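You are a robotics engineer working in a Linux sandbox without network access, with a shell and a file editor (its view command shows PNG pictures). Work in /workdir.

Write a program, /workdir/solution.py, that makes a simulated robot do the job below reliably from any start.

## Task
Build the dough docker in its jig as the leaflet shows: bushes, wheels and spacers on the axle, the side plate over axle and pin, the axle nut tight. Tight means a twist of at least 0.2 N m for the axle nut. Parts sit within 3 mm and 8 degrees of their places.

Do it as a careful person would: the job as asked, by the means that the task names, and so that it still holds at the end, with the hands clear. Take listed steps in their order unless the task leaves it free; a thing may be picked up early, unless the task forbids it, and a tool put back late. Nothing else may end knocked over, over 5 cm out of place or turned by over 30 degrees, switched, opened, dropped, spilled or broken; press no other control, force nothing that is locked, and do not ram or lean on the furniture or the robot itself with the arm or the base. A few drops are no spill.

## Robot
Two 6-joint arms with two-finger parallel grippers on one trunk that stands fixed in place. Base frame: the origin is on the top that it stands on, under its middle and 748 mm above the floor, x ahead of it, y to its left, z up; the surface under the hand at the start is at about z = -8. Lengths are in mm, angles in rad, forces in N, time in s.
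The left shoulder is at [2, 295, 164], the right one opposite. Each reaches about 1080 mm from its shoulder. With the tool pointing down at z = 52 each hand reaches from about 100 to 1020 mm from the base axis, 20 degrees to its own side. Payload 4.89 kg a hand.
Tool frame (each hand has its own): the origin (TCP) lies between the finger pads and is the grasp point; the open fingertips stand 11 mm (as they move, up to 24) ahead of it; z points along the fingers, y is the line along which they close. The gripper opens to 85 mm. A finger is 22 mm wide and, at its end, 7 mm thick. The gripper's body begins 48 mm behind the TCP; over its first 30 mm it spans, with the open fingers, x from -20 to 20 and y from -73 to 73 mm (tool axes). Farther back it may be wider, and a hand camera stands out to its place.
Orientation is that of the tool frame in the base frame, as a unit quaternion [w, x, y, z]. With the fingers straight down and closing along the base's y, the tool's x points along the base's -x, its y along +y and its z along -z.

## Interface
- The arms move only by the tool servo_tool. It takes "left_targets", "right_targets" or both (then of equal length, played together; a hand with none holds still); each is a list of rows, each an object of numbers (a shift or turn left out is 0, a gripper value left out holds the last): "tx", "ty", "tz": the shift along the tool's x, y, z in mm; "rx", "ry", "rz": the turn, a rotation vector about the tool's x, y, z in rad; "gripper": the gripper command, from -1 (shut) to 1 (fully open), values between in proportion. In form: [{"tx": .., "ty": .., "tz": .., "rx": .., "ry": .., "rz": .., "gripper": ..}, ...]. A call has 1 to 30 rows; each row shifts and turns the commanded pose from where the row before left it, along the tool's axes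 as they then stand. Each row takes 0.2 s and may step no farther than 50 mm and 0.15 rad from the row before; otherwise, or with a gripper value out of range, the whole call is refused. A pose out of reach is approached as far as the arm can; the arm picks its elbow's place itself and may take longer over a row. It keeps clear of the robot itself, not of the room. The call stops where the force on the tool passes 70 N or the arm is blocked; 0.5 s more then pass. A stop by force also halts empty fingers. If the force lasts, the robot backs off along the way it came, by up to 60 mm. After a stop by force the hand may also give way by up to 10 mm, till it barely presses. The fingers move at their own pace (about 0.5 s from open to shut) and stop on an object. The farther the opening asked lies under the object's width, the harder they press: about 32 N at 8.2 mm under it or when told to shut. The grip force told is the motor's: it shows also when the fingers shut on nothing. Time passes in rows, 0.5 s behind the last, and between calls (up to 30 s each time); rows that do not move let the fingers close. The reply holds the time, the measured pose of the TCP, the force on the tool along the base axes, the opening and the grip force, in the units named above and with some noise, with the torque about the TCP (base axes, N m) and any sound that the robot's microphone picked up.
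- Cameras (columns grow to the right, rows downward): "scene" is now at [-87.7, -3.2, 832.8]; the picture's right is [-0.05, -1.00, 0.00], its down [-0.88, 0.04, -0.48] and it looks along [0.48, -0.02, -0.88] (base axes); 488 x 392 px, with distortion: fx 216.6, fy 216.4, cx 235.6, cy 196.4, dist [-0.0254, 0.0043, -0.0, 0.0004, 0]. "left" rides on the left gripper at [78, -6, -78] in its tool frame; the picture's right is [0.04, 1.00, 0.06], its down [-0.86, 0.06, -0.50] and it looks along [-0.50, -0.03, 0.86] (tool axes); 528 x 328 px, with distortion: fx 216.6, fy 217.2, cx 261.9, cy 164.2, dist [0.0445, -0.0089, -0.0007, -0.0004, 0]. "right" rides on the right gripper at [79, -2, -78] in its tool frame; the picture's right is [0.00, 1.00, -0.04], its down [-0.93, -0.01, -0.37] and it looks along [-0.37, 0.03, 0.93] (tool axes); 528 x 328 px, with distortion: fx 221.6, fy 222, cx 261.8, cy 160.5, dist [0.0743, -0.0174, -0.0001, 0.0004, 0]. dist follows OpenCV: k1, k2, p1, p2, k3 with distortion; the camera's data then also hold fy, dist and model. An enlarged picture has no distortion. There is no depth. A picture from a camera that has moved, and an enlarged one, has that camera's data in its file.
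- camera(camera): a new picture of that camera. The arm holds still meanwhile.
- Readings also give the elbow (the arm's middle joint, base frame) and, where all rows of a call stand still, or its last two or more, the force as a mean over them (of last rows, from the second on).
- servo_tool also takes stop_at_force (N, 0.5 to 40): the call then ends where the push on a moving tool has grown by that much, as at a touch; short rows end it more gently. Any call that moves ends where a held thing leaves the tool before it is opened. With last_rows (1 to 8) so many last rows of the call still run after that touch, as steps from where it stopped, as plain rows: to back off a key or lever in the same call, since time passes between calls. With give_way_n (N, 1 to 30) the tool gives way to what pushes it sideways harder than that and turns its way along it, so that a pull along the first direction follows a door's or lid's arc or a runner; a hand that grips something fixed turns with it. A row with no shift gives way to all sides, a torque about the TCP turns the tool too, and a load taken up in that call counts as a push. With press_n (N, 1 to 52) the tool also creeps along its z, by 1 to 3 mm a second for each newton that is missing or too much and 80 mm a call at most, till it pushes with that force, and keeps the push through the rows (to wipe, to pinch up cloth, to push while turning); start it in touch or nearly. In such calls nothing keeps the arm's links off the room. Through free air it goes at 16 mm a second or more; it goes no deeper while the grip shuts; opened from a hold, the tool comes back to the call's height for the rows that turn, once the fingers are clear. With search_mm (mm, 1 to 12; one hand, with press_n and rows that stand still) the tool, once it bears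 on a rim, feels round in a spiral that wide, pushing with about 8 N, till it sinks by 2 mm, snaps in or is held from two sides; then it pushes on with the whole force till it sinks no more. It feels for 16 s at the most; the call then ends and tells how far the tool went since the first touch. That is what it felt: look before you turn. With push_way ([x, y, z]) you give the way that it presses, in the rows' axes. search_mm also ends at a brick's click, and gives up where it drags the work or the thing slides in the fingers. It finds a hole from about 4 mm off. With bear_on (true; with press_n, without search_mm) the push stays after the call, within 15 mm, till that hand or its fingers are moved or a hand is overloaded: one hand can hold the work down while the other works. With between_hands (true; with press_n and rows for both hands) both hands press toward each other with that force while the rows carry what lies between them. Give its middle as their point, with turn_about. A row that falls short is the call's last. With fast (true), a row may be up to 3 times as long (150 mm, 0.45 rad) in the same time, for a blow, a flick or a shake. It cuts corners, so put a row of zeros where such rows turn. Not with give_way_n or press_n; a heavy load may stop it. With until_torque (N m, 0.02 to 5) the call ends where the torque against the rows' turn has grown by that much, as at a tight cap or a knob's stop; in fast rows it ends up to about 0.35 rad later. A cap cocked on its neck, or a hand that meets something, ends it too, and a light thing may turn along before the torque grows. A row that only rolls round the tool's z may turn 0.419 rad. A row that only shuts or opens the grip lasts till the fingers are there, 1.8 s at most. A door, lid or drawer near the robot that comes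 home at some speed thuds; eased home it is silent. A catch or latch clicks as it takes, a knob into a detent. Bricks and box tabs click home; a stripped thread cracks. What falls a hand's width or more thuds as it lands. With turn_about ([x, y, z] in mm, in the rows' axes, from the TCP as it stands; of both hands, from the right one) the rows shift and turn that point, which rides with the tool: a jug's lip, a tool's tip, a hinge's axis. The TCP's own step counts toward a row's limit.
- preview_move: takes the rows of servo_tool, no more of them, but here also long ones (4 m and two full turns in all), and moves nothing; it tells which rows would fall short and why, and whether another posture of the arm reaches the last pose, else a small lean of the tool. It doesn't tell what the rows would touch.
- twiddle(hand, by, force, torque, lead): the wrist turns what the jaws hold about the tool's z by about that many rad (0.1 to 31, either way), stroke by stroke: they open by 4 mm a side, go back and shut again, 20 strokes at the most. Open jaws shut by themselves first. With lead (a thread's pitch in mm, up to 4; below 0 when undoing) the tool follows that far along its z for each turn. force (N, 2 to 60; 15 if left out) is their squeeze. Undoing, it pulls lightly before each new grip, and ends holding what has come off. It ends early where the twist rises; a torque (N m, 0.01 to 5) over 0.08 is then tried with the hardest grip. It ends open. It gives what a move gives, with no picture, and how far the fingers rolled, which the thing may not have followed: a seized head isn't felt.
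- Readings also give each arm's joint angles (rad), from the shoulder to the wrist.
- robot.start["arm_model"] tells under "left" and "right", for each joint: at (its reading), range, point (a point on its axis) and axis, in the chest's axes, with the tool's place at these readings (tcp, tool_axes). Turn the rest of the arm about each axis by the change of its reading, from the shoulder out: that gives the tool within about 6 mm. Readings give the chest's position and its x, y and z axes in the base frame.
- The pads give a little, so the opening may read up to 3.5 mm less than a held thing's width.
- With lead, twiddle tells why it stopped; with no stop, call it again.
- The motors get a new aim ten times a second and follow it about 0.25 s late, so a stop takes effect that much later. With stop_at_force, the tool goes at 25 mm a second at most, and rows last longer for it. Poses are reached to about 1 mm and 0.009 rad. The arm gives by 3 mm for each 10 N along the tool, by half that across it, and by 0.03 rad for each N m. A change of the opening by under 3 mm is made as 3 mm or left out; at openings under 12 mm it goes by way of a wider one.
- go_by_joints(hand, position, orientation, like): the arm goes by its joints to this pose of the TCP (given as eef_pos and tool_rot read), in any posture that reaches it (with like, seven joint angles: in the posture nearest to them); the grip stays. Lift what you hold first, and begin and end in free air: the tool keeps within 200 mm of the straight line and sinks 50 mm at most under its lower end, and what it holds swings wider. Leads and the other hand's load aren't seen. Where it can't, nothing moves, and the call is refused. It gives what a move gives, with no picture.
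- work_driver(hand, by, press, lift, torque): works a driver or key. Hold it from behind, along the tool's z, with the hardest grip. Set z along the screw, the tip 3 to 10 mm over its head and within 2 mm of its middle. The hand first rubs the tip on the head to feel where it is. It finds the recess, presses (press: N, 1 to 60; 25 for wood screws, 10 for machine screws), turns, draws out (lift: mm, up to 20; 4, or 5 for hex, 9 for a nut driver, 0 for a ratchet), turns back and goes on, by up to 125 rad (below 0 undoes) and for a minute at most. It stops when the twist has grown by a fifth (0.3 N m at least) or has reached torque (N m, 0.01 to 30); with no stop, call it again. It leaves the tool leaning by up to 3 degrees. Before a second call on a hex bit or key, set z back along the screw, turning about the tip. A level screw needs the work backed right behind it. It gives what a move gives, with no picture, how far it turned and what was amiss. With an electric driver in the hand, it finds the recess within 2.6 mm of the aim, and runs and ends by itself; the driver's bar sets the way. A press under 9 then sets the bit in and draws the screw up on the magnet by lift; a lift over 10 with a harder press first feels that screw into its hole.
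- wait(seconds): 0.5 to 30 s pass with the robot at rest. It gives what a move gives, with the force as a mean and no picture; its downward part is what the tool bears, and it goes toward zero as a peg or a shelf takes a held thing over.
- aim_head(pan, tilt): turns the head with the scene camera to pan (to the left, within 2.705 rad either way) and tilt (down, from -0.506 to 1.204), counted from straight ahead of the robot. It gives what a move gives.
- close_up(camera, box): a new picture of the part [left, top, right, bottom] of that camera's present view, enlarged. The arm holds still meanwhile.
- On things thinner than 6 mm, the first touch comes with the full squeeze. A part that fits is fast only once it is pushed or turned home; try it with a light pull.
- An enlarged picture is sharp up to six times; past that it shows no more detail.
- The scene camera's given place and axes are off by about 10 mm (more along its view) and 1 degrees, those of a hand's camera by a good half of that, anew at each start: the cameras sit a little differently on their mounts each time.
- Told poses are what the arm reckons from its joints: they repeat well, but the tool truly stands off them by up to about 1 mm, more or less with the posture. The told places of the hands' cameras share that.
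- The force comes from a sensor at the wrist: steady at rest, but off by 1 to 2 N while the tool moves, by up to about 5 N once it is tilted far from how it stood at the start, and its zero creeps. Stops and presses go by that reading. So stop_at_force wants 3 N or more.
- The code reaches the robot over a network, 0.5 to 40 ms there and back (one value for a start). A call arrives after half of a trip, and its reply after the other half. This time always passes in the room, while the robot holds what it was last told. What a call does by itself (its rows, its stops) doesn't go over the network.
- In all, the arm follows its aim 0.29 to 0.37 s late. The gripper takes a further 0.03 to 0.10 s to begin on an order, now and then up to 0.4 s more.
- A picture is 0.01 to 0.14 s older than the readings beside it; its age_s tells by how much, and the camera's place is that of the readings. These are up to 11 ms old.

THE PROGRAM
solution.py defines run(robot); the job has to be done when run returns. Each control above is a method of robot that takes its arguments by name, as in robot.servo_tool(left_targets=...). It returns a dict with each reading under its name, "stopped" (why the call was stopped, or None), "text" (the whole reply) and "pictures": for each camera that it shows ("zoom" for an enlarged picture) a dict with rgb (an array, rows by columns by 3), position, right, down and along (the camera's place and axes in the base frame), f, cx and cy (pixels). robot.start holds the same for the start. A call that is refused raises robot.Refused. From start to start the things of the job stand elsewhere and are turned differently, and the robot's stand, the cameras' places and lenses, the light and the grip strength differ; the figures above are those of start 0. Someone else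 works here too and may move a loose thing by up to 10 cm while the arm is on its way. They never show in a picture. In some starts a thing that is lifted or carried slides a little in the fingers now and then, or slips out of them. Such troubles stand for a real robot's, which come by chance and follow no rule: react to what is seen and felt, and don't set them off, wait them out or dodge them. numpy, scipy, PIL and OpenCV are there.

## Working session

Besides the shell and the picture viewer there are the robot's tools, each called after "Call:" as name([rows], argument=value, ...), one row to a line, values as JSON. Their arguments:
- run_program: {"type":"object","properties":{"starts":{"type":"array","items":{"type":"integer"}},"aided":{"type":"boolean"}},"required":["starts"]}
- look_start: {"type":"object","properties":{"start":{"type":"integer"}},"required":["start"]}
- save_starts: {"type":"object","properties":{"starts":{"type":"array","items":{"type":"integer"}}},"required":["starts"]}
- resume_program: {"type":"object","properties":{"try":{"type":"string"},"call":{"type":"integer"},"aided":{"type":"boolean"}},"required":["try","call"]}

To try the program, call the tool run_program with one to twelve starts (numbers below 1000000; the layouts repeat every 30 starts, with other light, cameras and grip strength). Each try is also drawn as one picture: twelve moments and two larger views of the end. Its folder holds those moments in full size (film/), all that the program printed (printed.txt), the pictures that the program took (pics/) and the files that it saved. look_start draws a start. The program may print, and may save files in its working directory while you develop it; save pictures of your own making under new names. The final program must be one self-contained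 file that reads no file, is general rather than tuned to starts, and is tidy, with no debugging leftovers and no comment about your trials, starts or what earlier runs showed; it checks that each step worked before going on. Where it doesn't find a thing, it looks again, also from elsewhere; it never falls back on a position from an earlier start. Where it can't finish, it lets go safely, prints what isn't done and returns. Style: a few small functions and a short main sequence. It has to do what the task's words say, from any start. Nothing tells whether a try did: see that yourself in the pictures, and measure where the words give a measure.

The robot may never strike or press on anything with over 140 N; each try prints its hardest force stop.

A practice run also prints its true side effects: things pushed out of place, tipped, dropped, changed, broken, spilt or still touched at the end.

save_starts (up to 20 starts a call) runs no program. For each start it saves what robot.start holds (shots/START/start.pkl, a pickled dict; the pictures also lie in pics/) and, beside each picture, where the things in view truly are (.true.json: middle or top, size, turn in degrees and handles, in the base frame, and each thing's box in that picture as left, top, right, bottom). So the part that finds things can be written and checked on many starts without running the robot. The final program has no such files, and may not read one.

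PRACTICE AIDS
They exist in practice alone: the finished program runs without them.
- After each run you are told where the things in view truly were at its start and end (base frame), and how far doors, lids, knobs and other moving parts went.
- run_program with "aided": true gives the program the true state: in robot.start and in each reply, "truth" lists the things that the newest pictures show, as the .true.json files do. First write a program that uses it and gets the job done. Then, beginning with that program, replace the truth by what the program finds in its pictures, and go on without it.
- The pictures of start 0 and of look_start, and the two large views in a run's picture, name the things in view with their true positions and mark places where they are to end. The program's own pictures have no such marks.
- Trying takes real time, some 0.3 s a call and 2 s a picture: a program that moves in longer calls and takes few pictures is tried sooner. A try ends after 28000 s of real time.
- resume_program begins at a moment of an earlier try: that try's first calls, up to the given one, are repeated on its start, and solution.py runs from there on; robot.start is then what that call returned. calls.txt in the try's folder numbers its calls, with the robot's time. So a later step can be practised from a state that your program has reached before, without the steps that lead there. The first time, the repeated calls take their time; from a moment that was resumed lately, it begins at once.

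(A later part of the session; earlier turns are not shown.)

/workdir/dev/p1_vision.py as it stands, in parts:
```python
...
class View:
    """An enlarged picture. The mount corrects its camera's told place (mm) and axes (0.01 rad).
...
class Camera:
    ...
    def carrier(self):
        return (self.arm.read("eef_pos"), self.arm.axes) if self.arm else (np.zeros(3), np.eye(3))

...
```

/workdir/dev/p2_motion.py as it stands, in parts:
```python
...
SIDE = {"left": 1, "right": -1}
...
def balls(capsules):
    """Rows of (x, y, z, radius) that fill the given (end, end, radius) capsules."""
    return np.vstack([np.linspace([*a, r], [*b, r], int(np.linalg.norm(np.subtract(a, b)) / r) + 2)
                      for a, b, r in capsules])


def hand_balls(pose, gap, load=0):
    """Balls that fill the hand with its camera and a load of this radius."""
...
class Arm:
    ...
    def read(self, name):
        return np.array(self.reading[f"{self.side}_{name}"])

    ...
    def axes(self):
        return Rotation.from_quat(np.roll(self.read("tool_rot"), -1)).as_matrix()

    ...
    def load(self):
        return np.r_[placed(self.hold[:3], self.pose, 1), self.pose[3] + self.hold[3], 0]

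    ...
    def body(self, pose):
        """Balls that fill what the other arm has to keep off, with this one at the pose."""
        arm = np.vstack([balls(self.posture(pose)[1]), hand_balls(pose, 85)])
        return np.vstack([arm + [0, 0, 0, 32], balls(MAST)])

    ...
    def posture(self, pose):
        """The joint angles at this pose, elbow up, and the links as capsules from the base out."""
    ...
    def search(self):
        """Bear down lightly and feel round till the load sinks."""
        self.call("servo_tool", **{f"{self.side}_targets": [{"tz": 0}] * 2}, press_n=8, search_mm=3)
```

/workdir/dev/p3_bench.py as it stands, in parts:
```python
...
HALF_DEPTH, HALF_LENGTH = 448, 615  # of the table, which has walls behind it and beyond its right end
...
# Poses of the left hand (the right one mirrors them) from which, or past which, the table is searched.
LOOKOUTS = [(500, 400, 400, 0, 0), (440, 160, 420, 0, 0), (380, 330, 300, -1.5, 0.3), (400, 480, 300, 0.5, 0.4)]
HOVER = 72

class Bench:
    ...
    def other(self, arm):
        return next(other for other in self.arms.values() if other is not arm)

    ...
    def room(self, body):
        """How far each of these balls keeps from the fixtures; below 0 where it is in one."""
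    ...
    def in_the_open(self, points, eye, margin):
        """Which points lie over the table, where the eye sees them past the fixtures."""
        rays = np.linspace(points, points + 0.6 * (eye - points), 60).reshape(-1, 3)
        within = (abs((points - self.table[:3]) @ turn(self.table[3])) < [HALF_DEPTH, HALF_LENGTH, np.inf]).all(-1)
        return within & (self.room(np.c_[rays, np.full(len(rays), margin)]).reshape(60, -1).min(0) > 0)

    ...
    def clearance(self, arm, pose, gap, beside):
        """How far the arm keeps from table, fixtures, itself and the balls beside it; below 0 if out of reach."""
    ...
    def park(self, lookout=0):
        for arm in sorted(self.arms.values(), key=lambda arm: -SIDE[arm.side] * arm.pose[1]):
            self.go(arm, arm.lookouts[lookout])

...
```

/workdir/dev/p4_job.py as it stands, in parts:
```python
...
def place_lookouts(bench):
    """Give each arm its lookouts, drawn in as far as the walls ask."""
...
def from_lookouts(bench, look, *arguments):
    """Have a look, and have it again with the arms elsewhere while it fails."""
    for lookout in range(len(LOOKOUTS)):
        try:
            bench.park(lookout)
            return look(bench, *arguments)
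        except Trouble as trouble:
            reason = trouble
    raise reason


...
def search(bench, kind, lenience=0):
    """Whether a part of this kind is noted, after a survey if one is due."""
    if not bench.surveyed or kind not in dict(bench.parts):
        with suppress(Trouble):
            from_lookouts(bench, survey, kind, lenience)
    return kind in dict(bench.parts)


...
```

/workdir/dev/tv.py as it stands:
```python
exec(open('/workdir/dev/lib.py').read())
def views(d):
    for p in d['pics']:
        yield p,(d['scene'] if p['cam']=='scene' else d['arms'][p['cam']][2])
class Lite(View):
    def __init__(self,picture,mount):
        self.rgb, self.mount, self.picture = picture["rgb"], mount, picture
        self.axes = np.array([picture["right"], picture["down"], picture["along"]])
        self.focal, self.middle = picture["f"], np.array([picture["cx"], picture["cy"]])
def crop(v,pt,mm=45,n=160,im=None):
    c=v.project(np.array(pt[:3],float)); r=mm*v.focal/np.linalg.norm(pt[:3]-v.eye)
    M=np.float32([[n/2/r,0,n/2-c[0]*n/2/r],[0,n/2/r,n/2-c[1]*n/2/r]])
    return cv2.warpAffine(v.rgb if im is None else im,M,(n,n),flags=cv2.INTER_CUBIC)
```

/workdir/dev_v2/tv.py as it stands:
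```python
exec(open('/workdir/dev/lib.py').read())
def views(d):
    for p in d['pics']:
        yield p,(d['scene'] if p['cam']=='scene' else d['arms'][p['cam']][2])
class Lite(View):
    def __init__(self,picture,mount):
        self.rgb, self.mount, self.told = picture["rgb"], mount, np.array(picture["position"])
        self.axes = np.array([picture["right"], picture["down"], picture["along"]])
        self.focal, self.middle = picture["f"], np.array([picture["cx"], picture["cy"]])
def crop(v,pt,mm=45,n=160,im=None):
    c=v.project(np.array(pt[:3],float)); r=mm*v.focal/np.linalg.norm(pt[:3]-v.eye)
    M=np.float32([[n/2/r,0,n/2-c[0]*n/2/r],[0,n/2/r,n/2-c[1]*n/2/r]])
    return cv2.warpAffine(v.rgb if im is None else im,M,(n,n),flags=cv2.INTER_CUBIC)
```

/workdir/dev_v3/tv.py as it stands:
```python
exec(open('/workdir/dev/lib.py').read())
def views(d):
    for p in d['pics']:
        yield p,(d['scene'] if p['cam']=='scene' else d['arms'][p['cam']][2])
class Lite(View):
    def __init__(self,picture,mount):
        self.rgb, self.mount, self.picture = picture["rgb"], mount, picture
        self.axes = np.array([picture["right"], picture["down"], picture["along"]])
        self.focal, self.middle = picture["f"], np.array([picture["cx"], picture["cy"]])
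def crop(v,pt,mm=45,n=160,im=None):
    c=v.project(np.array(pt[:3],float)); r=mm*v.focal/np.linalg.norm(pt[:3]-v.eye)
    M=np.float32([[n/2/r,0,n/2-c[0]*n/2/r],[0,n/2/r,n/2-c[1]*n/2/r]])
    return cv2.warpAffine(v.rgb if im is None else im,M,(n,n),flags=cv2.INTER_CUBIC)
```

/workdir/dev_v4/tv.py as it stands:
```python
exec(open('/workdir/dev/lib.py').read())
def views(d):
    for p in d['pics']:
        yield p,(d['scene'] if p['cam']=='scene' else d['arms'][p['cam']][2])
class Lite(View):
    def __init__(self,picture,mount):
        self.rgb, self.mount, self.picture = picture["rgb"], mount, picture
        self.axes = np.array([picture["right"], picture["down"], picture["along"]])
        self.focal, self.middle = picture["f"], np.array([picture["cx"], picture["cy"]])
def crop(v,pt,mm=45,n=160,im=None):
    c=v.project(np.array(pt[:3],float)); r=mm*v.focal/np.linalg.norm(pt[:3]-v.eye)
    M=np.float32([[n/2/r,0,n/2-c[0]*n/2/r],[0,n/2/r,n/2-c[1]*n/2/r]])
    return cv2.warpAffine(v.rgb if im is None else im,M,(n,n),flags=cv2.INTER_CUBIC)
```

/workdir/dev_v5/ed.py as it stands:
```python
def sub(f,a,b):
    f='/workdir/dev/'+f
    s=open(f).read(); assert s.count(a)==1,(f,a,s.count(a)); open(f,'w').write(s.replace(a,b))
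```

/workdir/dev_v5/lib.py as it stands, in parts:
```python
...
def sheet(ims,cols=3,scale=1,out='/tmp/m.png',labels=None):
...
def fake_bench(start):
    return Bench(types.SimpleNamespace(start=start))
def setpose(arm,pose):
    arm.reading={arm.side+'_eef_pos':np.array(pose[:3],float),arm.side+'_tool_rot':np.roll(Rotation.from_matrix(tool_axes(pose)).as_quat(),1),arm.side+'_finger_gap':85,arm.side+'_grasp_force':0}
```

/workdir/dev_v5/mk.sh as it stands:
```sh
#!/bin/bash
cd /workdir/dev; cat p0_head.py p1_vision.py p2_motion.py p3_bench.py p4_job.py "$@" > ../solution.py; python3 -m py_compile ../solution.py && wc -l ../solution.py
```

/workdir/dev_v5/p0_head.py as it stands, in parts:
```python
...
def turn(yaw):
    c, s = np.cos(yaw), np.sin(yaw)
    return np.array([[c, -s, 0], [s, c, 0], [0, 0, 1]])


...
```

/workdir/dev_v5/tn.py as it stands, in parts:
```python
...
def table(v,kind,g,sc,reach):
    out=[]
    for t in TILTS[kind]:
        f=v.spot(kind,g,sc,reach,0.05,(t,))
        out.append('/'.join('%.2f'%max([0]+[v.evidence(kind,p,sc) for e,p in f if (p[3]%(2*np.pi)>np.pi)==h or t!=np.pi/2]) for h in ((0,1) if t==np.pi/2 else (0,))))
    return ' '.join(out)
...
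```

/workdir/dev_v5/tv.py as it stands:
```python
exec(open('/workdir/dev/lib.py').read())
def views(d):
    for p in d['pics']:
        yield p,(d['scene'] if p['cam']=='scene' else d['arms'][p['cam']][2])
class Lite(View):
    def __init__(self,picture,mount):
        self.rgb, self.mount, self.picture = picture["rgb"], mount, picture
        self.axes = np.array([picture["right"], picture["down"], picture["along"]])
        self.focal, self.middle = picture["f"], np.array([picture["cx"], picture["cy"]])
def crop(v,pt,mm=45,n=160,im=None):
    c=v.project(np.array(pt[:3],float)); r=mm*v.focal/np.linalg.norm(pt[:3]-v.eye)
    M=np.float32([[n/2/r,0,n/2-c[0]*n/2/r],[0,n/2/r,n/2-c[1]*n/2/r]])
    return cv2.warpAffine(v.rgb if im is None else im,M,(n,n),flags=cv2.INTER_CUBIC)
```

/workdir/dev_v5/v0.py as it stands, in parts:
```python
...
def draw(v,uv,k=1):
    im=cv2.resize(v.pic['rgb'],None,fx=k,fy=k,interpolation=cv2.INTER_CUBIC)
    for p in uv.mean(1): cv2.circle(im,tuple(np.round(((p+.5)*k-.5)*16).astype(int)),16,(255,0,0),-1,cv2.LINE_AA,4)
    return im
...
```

View /tmp/m.png

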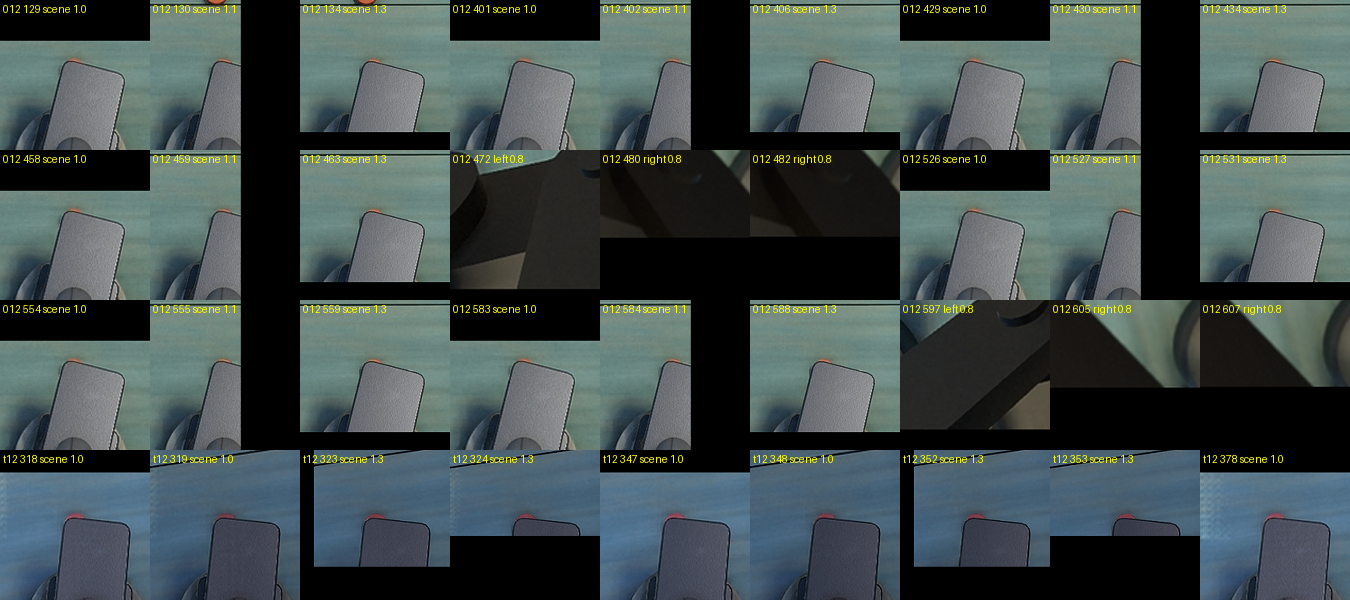

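```bash
cd /workdir; grep -v "SIGHT" runs/034_start15012/log.txt | awk '/> build \(8\)/{s=1} s' | head -24 | cut -c1-170; cat > dev/cover.py <<'E'
exec(open('/workdir/dev/tv.py').read())
def setup(run):
    n=int(run.split('start')[1]); d=pickle.load(open(f'/workdir/runs/{run}/dbg.pkl','rb'))
    b=fake_bench(pickle.load(open(f'/workdir/shots/{n}/start.pkl','rb')))
    b.table=d['table']; b.fixtures={k:v for k,v in d['fix'].items() if 'wall' in k}; place_lookouts(b); b.fixtures=d['fix']; b.scale=d['fix']['jig'][1]
    for s,a in b.arms.items(): a.frame,a.scale,_=d['arms'][s]
    return b
XS,YS=np.arange(-100,701,20),np.arange(-600,601,20)
G=np.array([(x,y,0.) for x in XS for y in YS])
BR=balls([((-15,0,170),(35,0,170),32),((0,0,0),(0,0,170),42),((-20,0,200),(-110,0,740),25)])
def blocked(eye,B):
    d=G-eye; L=np.linalg.norm(d,axis=1); u=d/L[:,None]; c=B[:,:3]-eye; t=u@c.T
    return (((c*c).sum(1)-t*t<B[:,3]**2)&(t>0)&(t<L[:,None])).any(1)
def pix(cam,P):
    o,A=cam.carrier(); l=((P-o)@A-cam.offset)@cam.axes.T
    p=[cam.lens['cx'],cam.lens['cy']]+cam.lens['f']*l[:,:2]/l[:,2:]
    return (l[:,2]>20)&((p>12)&(p<np.array(cam.lens['rgb'].shape[1::-1])-12)).all(1)
def seen(b,cam,tiles=True,far=480):
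    o,A=cam.carrier(); eye=o+A@cam.offset; ok=pix(cam,G)
    if tiles:
        T=np.array([[*(b.table[:2]+t),0] for t in itertools.product((-290,-30,230),range(-520,521,260))]); T=T[pix(cam,T)]
        ok&=(abs(G[:,None]-T)<140).all(2).any(1)
    B=[BR]+[balls(a.posture(a.pose)[1][:(5 if a is cam.arm else 7)]) for a in b.arms.values()]
    for a in b.arms.values():
        h=np.vstack([hand_balls(a.pose,g) for g in (30,65)])
        B.append(h[(h[:,3]<21)]*[1,1,1,1.3] if a is cam.arm else h)
    ok&=~blocked(eye,np.vstack(B))
    if cam.arm: ok&=np.linalg.norm(G-eye,axis=1)<far
    i=np.nonzero(ok)[0]
    if len(i): ok[i]=b.in_the_open(G[i]+[0,0,3],eye,0)
    return ok
def free(b):
    r=b.room(np.c_[G,np.full(len(G),10)])>0
    r&=(abs((G-b.table[:3])@turn(b.table[3]))[:,:2]<[HALF_DEPTH,HALF_LENGTH]).all(1)&(np.hypot(*G[:,:2].T)>70)
    for a in b.arms.values(): r&=np.linalg.norm(G[:,:2]-a.base[:2],axis=1)>130
    return r
RUNS=['024_start%d'%n for n in range(12,18)]+['028_start%d'%n for n in (18,20,21,22,23,24,25,26,27,28,29)]
if __name__=='__main__':
    if len(sys.argv)>1: LOOKOUTS=eval(sys.argv[1])
    ims=[];lab=[]
    for run in RUNS:
        b=setup(run); n=np.zeros(len(G)); sc=np.zeros(len(G),bool); cl=[]
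        for k in range(len(LOOKOUTS)):
            for a in b.arms.values(): setpose(a,a.lookouts[k])
            cl.append([int(b.clearance(a,a.pose,85,b.other(a).body(b.other(a).pose))) for a in b.arms.values()])
            sc|=seen(b,b.scene); n+=sum(seen(b,a.camera) for a in b.arms.values())
        f=free(b); im=np.zeros((len(G),3)); im[f]=(255,0,0); im[f&(n>0)]=(255,200,0); im[f&(n>1)]=(0,160,255); im[f&sc]=(120,120,120); im[f&sc&(n>0)]=(0,160,0)
        ims.append(np.kron(im.reshape(len(XS),len(YS),3)[::-1,::-1],np.ones((4,4,1)))); lab.append(run[-2:])
        print(run,'unseen',(f&~sc&(n==0)).sum(),'of',f.sum(),'clearances',np.min(cl,1))
    sheet(ims,6,labels=lab)
E
python3 dev/cover.py
```

```text
> build (8)
   399 servo r t631 13  [369.3, -295.4, 399.2] F [0.5, 0.9, -0.1] gap 61.2 0.0  
SURVEY spacer 2 ((bush,[109.2 200.7 -6.4 0.00 0.00]),(plate,[412.7 -101.2 -6.4 1.27 0.00])) wood 612 cpu 24
   425 servo l t658 7  [440.2, 160.2, 420.1] F [-0.6, 1.5, 0.5] gap 60.8 0.0  
   427 servo r t659 4  [440.6, -159.6, 418.7] F [0.8, 0.5, -0.7] gap 61.2 0.0  
SURVEY spacer 3 ((bush,[109.2 200.7 -6.4 0.00 0.00]),(wheel,[238.3 368.1 -6.4 0.21 0.00]),(plate,[412.1 -101.0 -6.4 1.27 0.00])) wood 450 cpu 69
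   454 servo l t731 12  [379.9, 329.5, 298.7] F [-0.3, 1.1, 0.6] gap 60.8 0.0  
   456 servo r t734 12  [372.5, -323.7, 299.4] F [0.2, 1.7, -1.7] gap 61.2 0.1  
SURVEY spacer 4 ((bush,[106.2 206.2 -6.4 0.00 0.00]),(wheel,[238.5 369.3 -6.4 0.21 0.00]),(nut,[135.0 -180.3 -6.4 0.00 0.00]),(plate,[412.7 -101.6 -6.4 1.28 0.00])) wood 
   486 servo l t810 16  [400.0, 479.8, 300.8] F [-0.4, 0.7, -0.1] gap 60.8 0.1  
> approach_cover ()
> approach (((plate,[412.7 -101.6 -6.4 1.28 0.00])))
   488 servo l t822 5  [499.9, 399.9, 400.9] F [-0.1, 0.7, 0.4] gap 60.8 0.0  
   490 servo r t825 8  [412.4, -100.4, 91.6] F [1.2, 0.5, -0.5] gap 61.2 0.1  
   491 servo r t826 1  [412.4, -100.4, 91.6] F [1.3, 0.5, -0.4] gap 38.0 0.1  
> locate (right,plate,[412.7 -101.6 -6.4 1.28 0.00])
   494 servo r t830 2  [365.5, -65.4, 101.6] F [0.5, 0.6, -0.7] gap 38.0 0.1  
< locate [412.0 -101.0 -6.4 1.27 0.00] cpu 7.5
< approach (right,plate,[412.0 -101.0 -6.4 1.27 0.00],[412.0 -101.0 18.8 1.27 0.00],24.4,38.4,True,0.0,0.0) cpu 8.0
> approach (((wheel,[238.5 369.3 -6.4 0.21 0.00])))
   497 servo r t837 10  [370.5, -296.6, 399.2] F [1.0, 0.7, -0.6] gap 38.0 0.0  
   499 servo l t842 22  [261.3, 358.5, 89.8] F [-0.3, 0.9, 0.0] gap 60.8 0.1  
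   500 servo l t843 1  [261.3, 358.5, 89.8] F [-0.1, 0.9, 0.0] gap 63.8 0.2  
> locate (left,wheel,[238.5 369.3 -6.4 0.21 0.00])
024_start12 unseen 243 of 1496 clearances [33 92 77  4]
024_start13 unseen 141 of 1659 clearances [78 75 51 34]
024_start14 unseen 138 of 1650 clearances [30 92 88 33]
024_start15 unseen 112 of 1748 clearances [92 92 88 65]
024_start16 unseen 141 of 1687 clearances [60 92 88 36]
024_start17 unseen 313 of 1593 clearances [50 92 81 54]
028_start18 unseen 152 of 1745 clearances [77 92 88 37]
028_start20 unseen 119 of 1785 clearances [92 92 88 37]
028_start21 unseen 109 of 1702 clearances [92 92 88 92]
028_start22 unseen 111 of 1758 clearances [72 92 78 34]
028_start23 unseen 136 of 1773 clearances [88 92 88 36]
028_start24 unseen 144 of 1720 clearances [92 92 85 32]
028_start25 unseen 219 of 1723 clearances [90 92 88 37]
028_start26 unseen 130 of 1807 clearances [73 92 88 35]
028_start27 unseen 174 of 1519 clearances [47 92 88 49]
028_start28 unseen 106 of 1815 clearances [92 92 88 66]
028_start29 unseen 124 of 1753 clearances [92 92 88 30]
```

View /tmp/m.png

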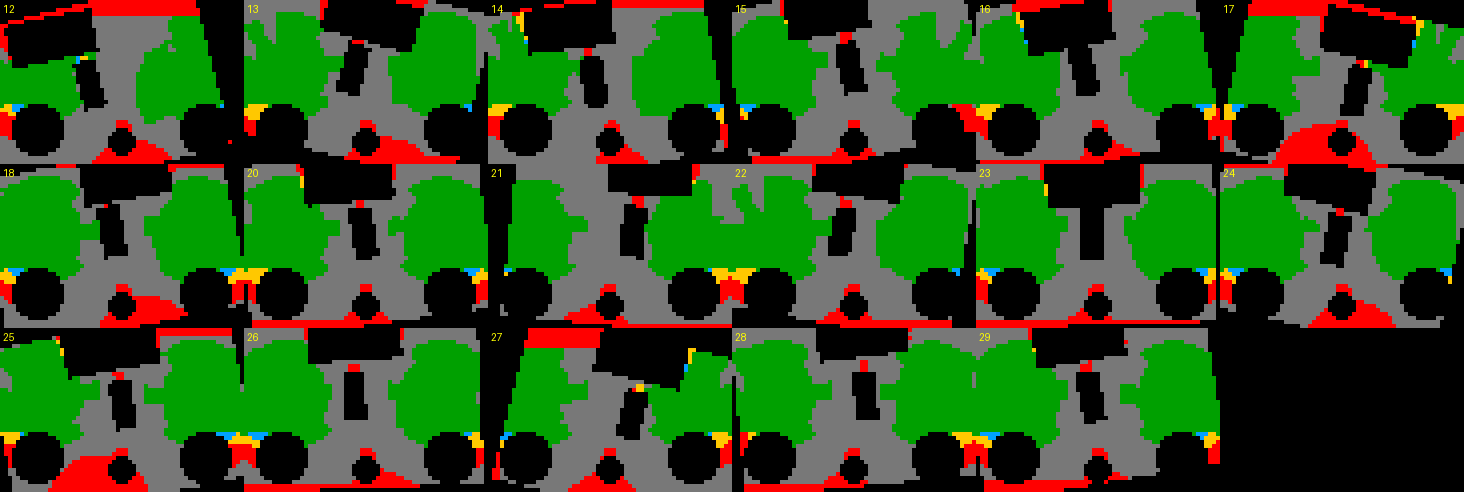

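```bash
cd /workdir; cat > dev/cover2.py <<'E'
import os; os.environ['OMP_NUM_THREADS']='1'
__name__='x'; exec(open('/workdir/dev/cover.py').read()); __name__='__main__'
from multiprocessing import Pool
C=[np.array(c,float) for c in itertools.product((200,280,360,440),(150,210,280),(260,320),(0,-.8,-1.5,-2.2,.8,1.5),(0,.4,.8))]
def work(run):
    b=setup(run); n=np.zeros(len(G)); sc=np.zeros(len(G),bool)
    for k in range(len(LOOKOUTS)):
        for a in b.arms.values(): setpose(a,a.lookouts[k])
        sc|=seen(b,b.scene); n+=sum(seen(b,a.camera) for a in b.arms.values())
    S=[];CL=[]
    for c in C:
        for a in b.arms.values(): setpose(a,c*[1,SIDE[a.side],1,SIDE[a.side],1])
        CL.append(min(b.clearance(a,a.pose,85,b.other(a).body(b.other(a).pose)) for a in b.arms.values()))
        S.append(sum(seen(b,a.camera) for a in b.arms.values()).astype(np.uint8) if CL[-1]>25 else np.zeros(len(G),np.uint8))
    return free(b)&(G[:,0]>-30)&(abs(G[:,1])<540),sc,n,np.array(S),np.array(CL)
with Pool(2) as P: R=P.map(work,RUNS,1)
pickle.dump((C,R),open('/tmp/cov.pkl','wb'))
F,SC,N,S,CL=(np.array(x) for x in zip(*R)); ok=CL.min(0)>28; print(ok.sum(),'feasible')
def loss(n): return (F*np.where(SC,1,12)*0.3**n).sum()/len(R)
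print(loss(N))
for it in range(4):
    L=[loss(N+S[:,j]) if ok[j] else 1e9 for j in range(len(C))]; o=np.argsort(L)[:4]
    print([(list(map(float,C[j])),int(L[j]),int(CL[:,j].min())) for j in o]); N=N+S[:,o[0]]
E
time python3 dev/cover2.py
```

```text
201 feasible
1434.1585294117647
[([280.0, 210.0, 260.0, 1.5, 0.4], 889, 56), ([200.0, 210.0, 260.0, 1.5, 0.4], 960, 32), ([280.0, 150.0, 260.0, -0.8, 0.4], 973, 36), ([360.0, 150.0, 260.0, 1.5, 0.4], 979, 42)]
[([280.0, 210.0, 260.0, -0.8, 0.4], 730, 30), ([360.0, 150.0, 260.0, 1.5, 0.4], 733, 42), ([360.0, 210.0, 260.0, -1.5, 0.0], 734, 31), ([280.0, 150.0, 260.0, -0.8, 0.4], 735, 36)]
[([440.0, 210.0, 260.0, -0.8, 0.0], 597, 40), ([440.0, 210.0, 260.0, -1.5, 0.0], 608, 35), ([440.0, 280.0, 260.0, -2.2, 0.4], 611, 32), ([440.0, 150.0, 260.0, -0.8, 0.0], 615, 51)]
[([440.0, 280.0, 260.0, -2.2, 0.8], 539, 33), ([440.0, 280.0, 260.0, -2.2, 0.4], 542, 32), ([360.0, 150.0, 260.0, 1.5, 0.4], 546, 42), ([360.0, 210.0, 260.0, 1.5, 0.4], 547, 57)]
real	1m29.238s
user	2m43.905s
sys	0m1.684s
```

```bash
cd /workdir; python3 dev/cover.py "[(500,400,400,0,0),(280,210,260,1.5,.4),(440,160,420,0,0),(440,210,260,-1.5,0),(280,170,260,-.8,.4),(380,330,300,-1.5,.3),(400,480,300,.5,.4)]"
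```

```text
024_start12 unseen 213 of 1496 clearances [33 79 92 78 76 77  4]
024_start13 unseen 96 of 1659 clearances [78 56 75 70 44 51 34]
024_start14 unseen 125 of 1650 clearances [30 87 92 92 76 88 33]
024_start15 unseen 94 of 1748 clearances [92 87 92 92 76 88 65]
024_start16 unseen 121 of 1687 clearances [60 87 92 92 76 88 36]
024_start17 unseen 226 of 1593 clearances [50 87 92 35 76 81 54]
028_start18 unseen 88 of 1745 clearances [77 87 92 92 76 88 37]
028_start20 unseen 99 of 1785 clearances [92 87 92 92 76 88 37]
028_start21 unseen 75 of 1702 clearances [92 87 92 92 76 88 92]
028_start22 unseen 87 of 1758 clearances [72 87 92 92 65 78 34]
028_start23 unseen 112 of 1773 clearances [88 87 92 92 76 88 36]
028_start24 unseen 102 of 1720 clearances [92 87 92 92 75 85 32]
028_start25 unseen 147 of 1723 clearances [90 87 92 92 76 88 37]
028_start26 unseen 100 of 1807 clearances [73 87 92 92 76 88 35]
028_start27 unseen 161 of 1519 clearances [47 87 92 74 76 88 49]
028_start28 unseen 86 of 1815 clearances [92 87 92 92 76 88 66]
028_start29 unseen 100 of 1753 clearances [92 87 92 92 76 88 30]
```

View /tmp/m.png

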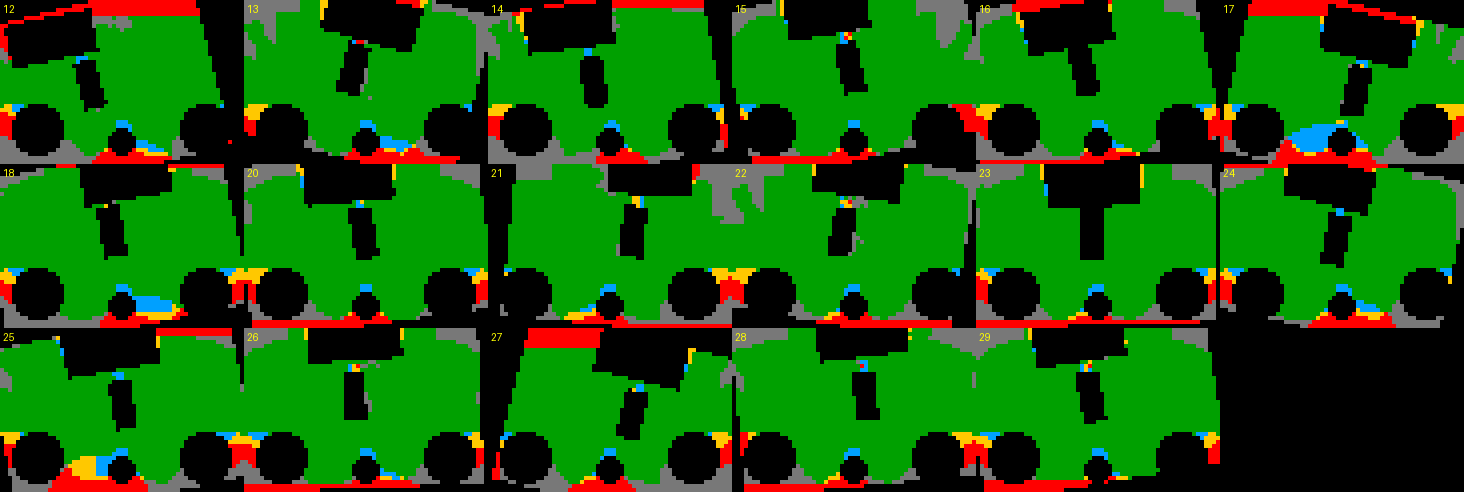

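```bash
cd /workdir; if ! grep -q "280, 210, 260" dev/p3_bench.py; then python3 - <<'E'
exec(open('dev/ed.py').read())
sub('p3_bench.py','''LOOKOUTS = [(500, 400, 400, 0, 0), (440, 160, 420, 0, 0), (380, 330, 300, -1.5, 0.3), (400, 480, 300, 0.5, 0.4)]
''','''LOOKOUTS = [(500, 400, 400, 0, 0), (280, 210, 260, 1.5, 0.4), (440, 160, 420, 0, 0), (380, 330, 300, -1.5, 0.3),
            (440, 210, 260, -1.5, 0), (280, 170, 260, -0.8, 0.4), (400, 480, 300, 0.5, 0.4)]
''')
sub('p4_job.py','''        try:
            bench.park(lookout)
            return look''','''        with suppress(Trouble):
            bench.park(lookout)
        try:
            return look''')
print('edits ok')
E
fi; dev/mk.sh p9_debug.py; grep -v preview runs/034_start23180/log.txt | awk '/> build \(10\)/{s=1} /> build \(11\)/{s=0} s' | awk '/> take/{c=6} c>0{if(c<5||c==6)print; c--; next} /^< locate|^! |SURVEY|left the tool/{print}' | cut -c1-175
```

```text
edits ok
1283 ../solution.py
SURVEY bush 2 ((nut,[270.4 -124.7 -6.1 0.00 0.00]),(plate,[278.7 250.0 -6.1 1.67 0.00])) wood 406 cpu 20
SURVEY bush 2 ((nut,[270.4 -124.7 -6.1 0.00 0.00]),(plate,[278.5 250.0 -6.1 1.67 0.00])) wood 854 cpu 81
SURVEY bush 3 ((bush,[693.8 619.5 -6.1 5.36 1.57]),(nut,[269.9 -124.4 -6.1 0.00 0.00]),(plate,[278.7 249.9 -6.1 1.67 0.00])) wood 463 cpu 36
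< locate [691.5 614.2 -5.9 5.33 1.57] cpu 3.0
> take ((left,bush,[691.5 614.2 -5.9 5.33 1.57],[684.9 609.3 23.3 0.62 -0.55],9.8,16.8,False,-0.6,1.6))
   535 servo l t872 22 {'stop_at_force': 6} [679.2, 605.1, 32.7] F [-2.5, 0.3, -1.8] gap 16.7 0.0 stopped in row 22 (left hand): the force on the tool changed by as much as wa
   536 servo l t873 1  [679.3, 605.0, 33.1] F [-3.9, 0.3, -2.5] gap 16.7 0.2  
   537 servo l t875 1  [680.3, 605.3, 33.2] F [-1.1, 0.7, -0.9] gap 0.0 25.5  
   538 servo l t876 1  [680.3, 605.3, 33.2] F [-0.9, 0.7, -1.2] gap 0.0 25.6  
!  take Trouble('the bush slipped out of the fingers')
SURVEY bush 2 ((nut,[270.4 -124.7 -6.1 0.00 0.00]),(plate,[278.7 250.0 -6.1 1.67 0.00])) wood 409 cpu 51
SURVEY bush 2 ((nut,[270.3 -124.7 -6.1 0.00 0.00]),(plate,[278.5 250.0 -6.1 1.67 0.00])) wood 875 cpu 73
SURVEY bush 3 ((bush,[85.0 474.5 -6.1 1.14 1.57]),(nut,[269.9 -124.4 -6.1 0.00 0.00]),(plate,[270.9 242.1 -6.1 1.68 0.00])) wood 479 cpu 52
< locate None cpu 2.6
!  approach Trouble('the bush is not where it was seen')
SURVEY bush 2 ((nut,[270.4 -124.7 -6.1 0.00 0.00]),(plate,[278.7 250.0 -6.1 1.67 0.00])) wood 435 cpu 55
SURVEY bush 2 ((nut,[270.3 -124.7 -6.1 0.00 0.00]),(plate,[278.5 250.0 -6.1 1.67 0.00])) wood 907 cpu 76
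SURVEY bush 3 ((bush,[693.2 619.0 -6.1 5.36 1.57]),(nut,[269.9 -124.4 -6.1 0.00 0.00]),(plate,[278.6 250.0 -6.1 1.67 0.00])) wood 448 cpu 37
< locate [693.1 616.2 -5.9 5.32 1.57] cpu 2.9
> take ((left,bush,[693.1 616.2 -5.9 5.32 1.57],[686.5 611.3 23.3 0.61 -0.55],9.8,23.8,False,-0.6,1.6))
   723 servo l t1287 22 {'stop_at_force': 6} [677.8, 605.9, 43.4] F [-1.6, 0.8, -0.5] gap 24.0 0.2 stopped in row 19 (left hand): the force on the tool changed by as much as w
   724 servo l t1288 1  [677.8, 605.9, 43.6] F [-1.4, 0.7, -0.6] gap 24.0 0.1  
!  take Trouble('something is in the way at the bush')
   725 servo l t1289 3  [655.3, 589.7, 93.9] F [-0.8, 0.4, -1.0] gap 24.0 0.1  
SURVEY bush 3 ((bush,[693.1 616.2 -5.9 5.32 1.57]),(nut,[270.4 -124.7 -6.1 0.00 0.00]),(plate,[278.7 250.0 -6.1 1.67 0.00])) wood 327 cpu 35
< locate [691.3 614.5 -5.9 5.31 1.57] cpu 3.1
> take ((left,bush,[691.3 614.5 -5.9 5.31 1.57],[684.6 609.8 23.3 0.60 -0.55],9.8,16.8,False,-0.6,1.6))
   753 servo l t1342 22 {'stop_at_force': 6} [679.3, 606.0, 36.4] F [-1.7, 0.8, -0.7] gap 16.7 0.0 stopped in row 22 (left hand): the force on the tool changed by as much as w
   754 servo l t1343 1  [679.2, 606.1, 37.6] F [-1.2, 0.6, -0.6] gap 16.7 0.1  
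   755 servo l t1344 1  [679.3, 606.1, 37.6] F [-0.9, 0.9, -0.3] gap 0.0 26.0  
   756 servo l t1344 1  [679.2, 606.1, 37.6] F [-1.1, 0.9, -0.8] gap 0.0 25.7  
!  take Trouble('the bush slipped out of the fingers')
SURVEY bush 2 ((nut,[270.4 -124.7 -6.1 0.00 0.00]),(plate,[278.7 250.0 -6.1 1.67 0.00])) wood 440 cpu 51
SURVEY bush 2 ((nut,[270.4 -124.7 -6.1 0.00 0.00]),(plate,[278.6 250.0 -6.1 1.67 0.00])) wood 893 cpu 78
SURVEY bush 2 ((nut,[269.8 -124.4 -6.1 0.00 0.00]),(plate,[271.0 242.1 -6.1 1.67 0.00])) wood 620 cpu 80
SURVEY bush 3 ((bush,[693.2 619.0 -6.1 5.36 1.57]),(nut,[270.4 -124.7 -6.1 0.00 0.00]),(plate,[278.7 250.0 -6.1 1.67 0.00])) wood 273 cpu 39
< locate [691.4 614.3 -5.9 5.33 1.57] cpu 3.1
> take ((left,bush,[691.4 614.3 -5.9 5.33 1.57],[684.8 609.3 23.3 0.62 -0.55],9.8,23.8,False,-0.6,1.6))
   883 servo l t1630 22 {'stop_at_force': 6} [678.3, 603.4, 40.2] F [-1.9, 1.0, -1.0] gap 24.0 0.1 stopped in row 20 (left hand): the force on the tool changed by as much as w
   884 servo l t1631 1  [678.1, 603.6, 41.2] F [-1.2, 0.8, -0.9] gap 24.0 0.2  
!  take Trouble('something is in the way at the bush')
   885 servo l t1632 3  [655.9, 587.8, 91.6] F [-0.7, 0.7, -1.0] gap 24.0 0.0  
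SURVEY bush 3 ((bush,[691.4 614.3 -5.9 5.33 1.57]),(nut,[270.4 -124.7 -6.1 0.00 0.00]),(plate,[278.7 249.9 -6.1 1.67 0.00])) wood 344 cpu 37
< locate [691.0 614.1 -5.9 5.32 1.57] cpu 3.2
> take ((left,bush,[691.0 614.1 -5.9 5.32 1.57],[684.4 609.4 23.3 0.61 -0.55],9.8,23.8,False,-0.6,1.6))
   914 servo l t1688 22 {'stop_at_force': 6} [677.9, 605.8, 37.3] F [-2.9, 0.2, -1.5] gap 24.0 0.1 stopped in row 21 (left hand): the force on the tool changed by as much as w
   915 servo l t1690 1  [678.2, 604.9, 38.1] F [-3.4, 1.1, -0.8] gap 23.5 0.1  
   916 servo l t1691 1  [678.4, 604.9, 38.2] F [-0.9, 1.0, -0.8] gap 0.0 26.3  
   917 servo l t1692 1  [678.4, 604.9, 38.2] F [-0.8, 0.9, -0.7] gap 0.0 25.9  
!  take Trouble('the bush slipped out of the fingers')
SURVEY bush 2 ((nut,[270.4 -124.7 -6.1 0.00 0.00]),(plate,[278.7 250.0 -6.1 1.67 0.00])) wood 408 cpu 54
SURVEY bush 2 ((nut,[270.4 -124.7 -6.1 0.00 0.00]),(plate,[278.5 250.0 -6.1 1.67 0.00])) wood 875 cpu 75
SURVEY bush 2 ((nut,[269.9 -124.4 -6.1 0.00 0.00]),(plate,[271.0 242.0 -6.1 1.68 0.00])) wood 635 cpu 78
SURVEY bush 3 ((plate,[278.8 249.9 -6.1 1.67 0.00]),(plate,[272.0 238.3 -6.1 1.67 0.00]),(nut,[270.3 -125.0 -6.1 0.00 0.00])) wood 402 cpu 61
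< locate [273.8 245.2 4.1 1.67 0.00] cpu 9.2
< locate [273.9 245.5 4.7 1.68 0.00] cpu 9.2
> take ((left,plate,[273.9 245.5 4.7 1.68 0.00],[273.9 245.5 29.8 -1.47 0.00],25.6,39.6,False,0.0,0.0))
   1059 servo l t2020 19 {'stop_at_force': 6} [274.5, 245.5, 35.0] F [0.1, -0.1, -0.2] gap 40.0 0.0  
   1060 servo l t2023 11 {'stop_at_force': 4} [273.6, 245.3, 24.2] F [0.2, -0.5, -0.6] gap 40.0 0.1  
   1061 servo l t2024 1  [273.6, 245.3, 26.1] F [0.2, -0.3, -0.9] gap 40.0 0.0  
   1062 servo l t2025 1  [273.6, 245.2, 26.6] F [0.1, -0.4, 1.0] gap 25.1 32.0  
SURVEY bush 3 ((bush,[271.0 246.1 -6.1 0.00 0.00]),(nut,[270.4 -124.7 -6.1 0.00 0.00]),(plate,[381.0 272.1 -6.1 1.68 0.00])) wood 327 cpu 39
< locate [271.2 244.5 -5.9 0.00 0.00] cpu 2.7
> take ((left,bush,[271.2 244.5 -5.9 0.00 0.00],[271.2 244.5 19.4 0.94 0.00],17.8,31.8,True,0.0,0.0))
   1098 servo l t2098 20 {'stop_at_force': 6} [271.3, 244.4, 23.8] F [0.3, -0.3, -0.5] gap 32.4 0.1  
   1099 servo l t2099 5 {'stop_at_force': 4} [271.5, 244.3, 19.6] F [0.2, -0.3, -0.5] gap 32.4 0.0  
   1100 servo l t2100 1  [271.5, 244.3, 19.6] F [0.4, -0.3, -0.2] gap 17.6 18.4  
   1101 servo l t2101 1  [271.5, 244.3, 19.6] F [0.3, 0.0, -0.3] gap 17.6 31.9  
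```

```bash
cd /workdir; grep "SIGHT.*bush.* 61[0-9]\." runs/034_start23180/log.txt | cut -c1-130 | head -4; grep FIX runs/034_start23180/log.txt | cut -c1-60; python3 - <<'E'
exec(open('/workdir/dev/tv.py').read())
d=pickle.load(open('/workdir/runs/034_start23180/dbg.pkl','rb'))
ims=[];lab=[]
S=[s for s in d['sights'] if s['kind']=='bush' and s['guess'][1]>450]
for s in S[:2]+[s for s in S if s['guess'][0]<200][:1]:
    v=View(d['pics'][s['n']],s['mount']); im=v.rgb.copy()
    if s['found'] is not None: draw(im,v,'bush',s['found'],s['scale'])
    ims.append(im); lab.append(s['call'])
ims.append(np.array(Image.open(sorted(glob.glob('/workdir/runs/034_start23180/film/*'))[-1]).convert('RGB').resize((408,328))))
sheet(ims,2,1,labels=lab)
E
```

```text
  SIGHT 528 bush [693.8 619.5 -5.9 5.36 1.57] -> [-2.1 -5.1 0.0 2.20 1.57] ev 0.68 
  SIGHT 531 bush [693.8 619.5 -5.9 5.36 1.57] -> [-2.0 -0.1 0.0 4.95 1.57] ev 0.65 
  SIGHT 716 bush [693.2 619.0 -5.9 5.36 1.57] -> [-10.6 -10.6 10.0 5.32 1.57] ev 0.64 
  SIGHT 719 bush [693.2 619.0 -5.9 5.36 1.57] -> [-1.6 0.6 0.0 4.94 1.57] ev 0.69 
FIX [352.0 -28.0 -6.1 0.14 0.00] {'back wall': ('[352.0 -28.Traceback (most recent call last):
  File "<stdin>", line 10, in <module>
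  File "<string>", line 17, in sheet
IndexError: list index out of range
```

View /tmp/m.png

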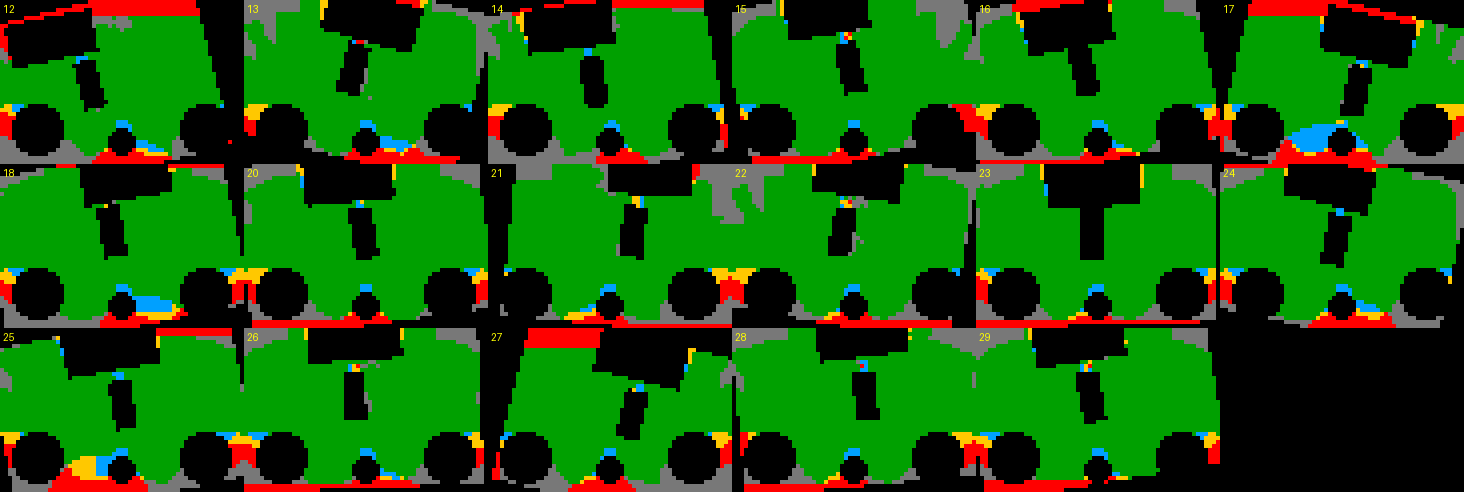

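```bash
cd /workdir; python3 - <<'E'
exec(open('/workdir/dev/tv.py').read())
d=pickle.load(open('/workdir/runs/034_start23180/dbg.pkl','rb'))
ims=[]
S=[s for s in d['sights'] if s['kind']=='bush' and s['guess'][1]>450]
for s in S[:2]:
    v=View(d['pics'][s['n']],s['mount']); im=v.rgb.copy()
    if s['found'] is not None: draw(im,v,'bush',s['found'],s['scale'])
    ims.append(im)
sheet(ims,2,1)
print((np.array([692,615,0])-d['table'][:3])@turn(d['table'][3]))
E
grep -h "SIGHT" runs/02[3-9]*/log.txt runs/03*/log.txt | python3 -c "
import sys,re,numpy as np,collections
R=collections.defaultdict(list)
for l in sys.stdin:
    m=re.search(r'SIGHT \d+ (\w+) \[(.*?)\] -> \[(.*?)\] ev ([\d.]+)',l)
    if m and float(m[2].split()[2])<5: R[m[1],float(m[3].split()[4])%3.14>0.05].append(float(m[4]))
for k in sorted(R): print(k,len(R[k]),np.percentile(R[k],[0,2,10,50]))
"; grep -h "^< locate.*\]" runs/02[3-9]*/log.txt runs/03*/log.txt | awk '$7!="0.00]"' | cut -c1-60 | sort | uniq | head -30
```

```text
[426.4  589.26   6.05]
('bush', False) 199 [0.64  0.78  0.918 1.09 ]
('bush', True) 10 [0.61   0.6154 0.637  0.675 ]
('nut', False) 113 [0.99   1.0124 1.074  1.15  ]
('nut', True) 4 [0.95   0.9554 0.977  1.05  ]
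('plate', False) 171 [0.62  0.728 0.8   0.92 ]
('plate', True) 5 [0.57   0.5804 0.622  0.76  ]
('spacer', False) 469 [0.43   0.9936 1.04   1.13  ]
('spacer', True) 6 [0.44  0.451 0.495 0.56 ]
('wheel', False) 577 [0.55   0.7052 0.79   0.96  ]
('wheel', True) 4 [0.56   0.5642 0.581  0.63  ]
< locate [139.8 5.7 -5.9 4.66 0.22] cpu 9.0
< locate [140.1 4.8 -4.8 4.65 0.22] cpu 8.9
< locate [287.3 -25.1 8.9 1.84 0.30] cpu 6.2
< locate [287.5 -23.5 10.5 1.84 0.30] cpu 6.1
< locate [310.1 153.4 -4.6 3.15 1.57] cpu 4.0
< locate [310.3 153.1 -4.6 3.17 1.57] cpu 3.1
< locate [378.3 43.3 -4.6 0.00 3.14] cpu 4.8
< locate [378.6 43.5 -4.6 0.00 3.14] cpu 4.5
< locate [387.0 -162.0 -4.1 0.00 3.14] cpu 4.7
< locate [451.5 -98.4 -3.6 2.65 0.50] cpu 0.6
< locate [452.9 -98.7 -3.6 3.95 0.50] cpu 0.6
< locate [453.0 -99.8 -3.6 3.31 0.50] cpu 0.6
< locate [691.0 614.1 -5.9 5.32 1.57] cpu 3.2
< locate [691.3 614.5 -5.9 5.31 1.57] cpu 3.1
< locate [691.4 614.3 -5.9 5.33 1.57] cpu 3.1
< locate [691.5 614.2 -5.9 5.33 1.57] cpu 3.0
< locate [693.1 616.2 -5.9 5.32 1.57] cpu 2.9
```

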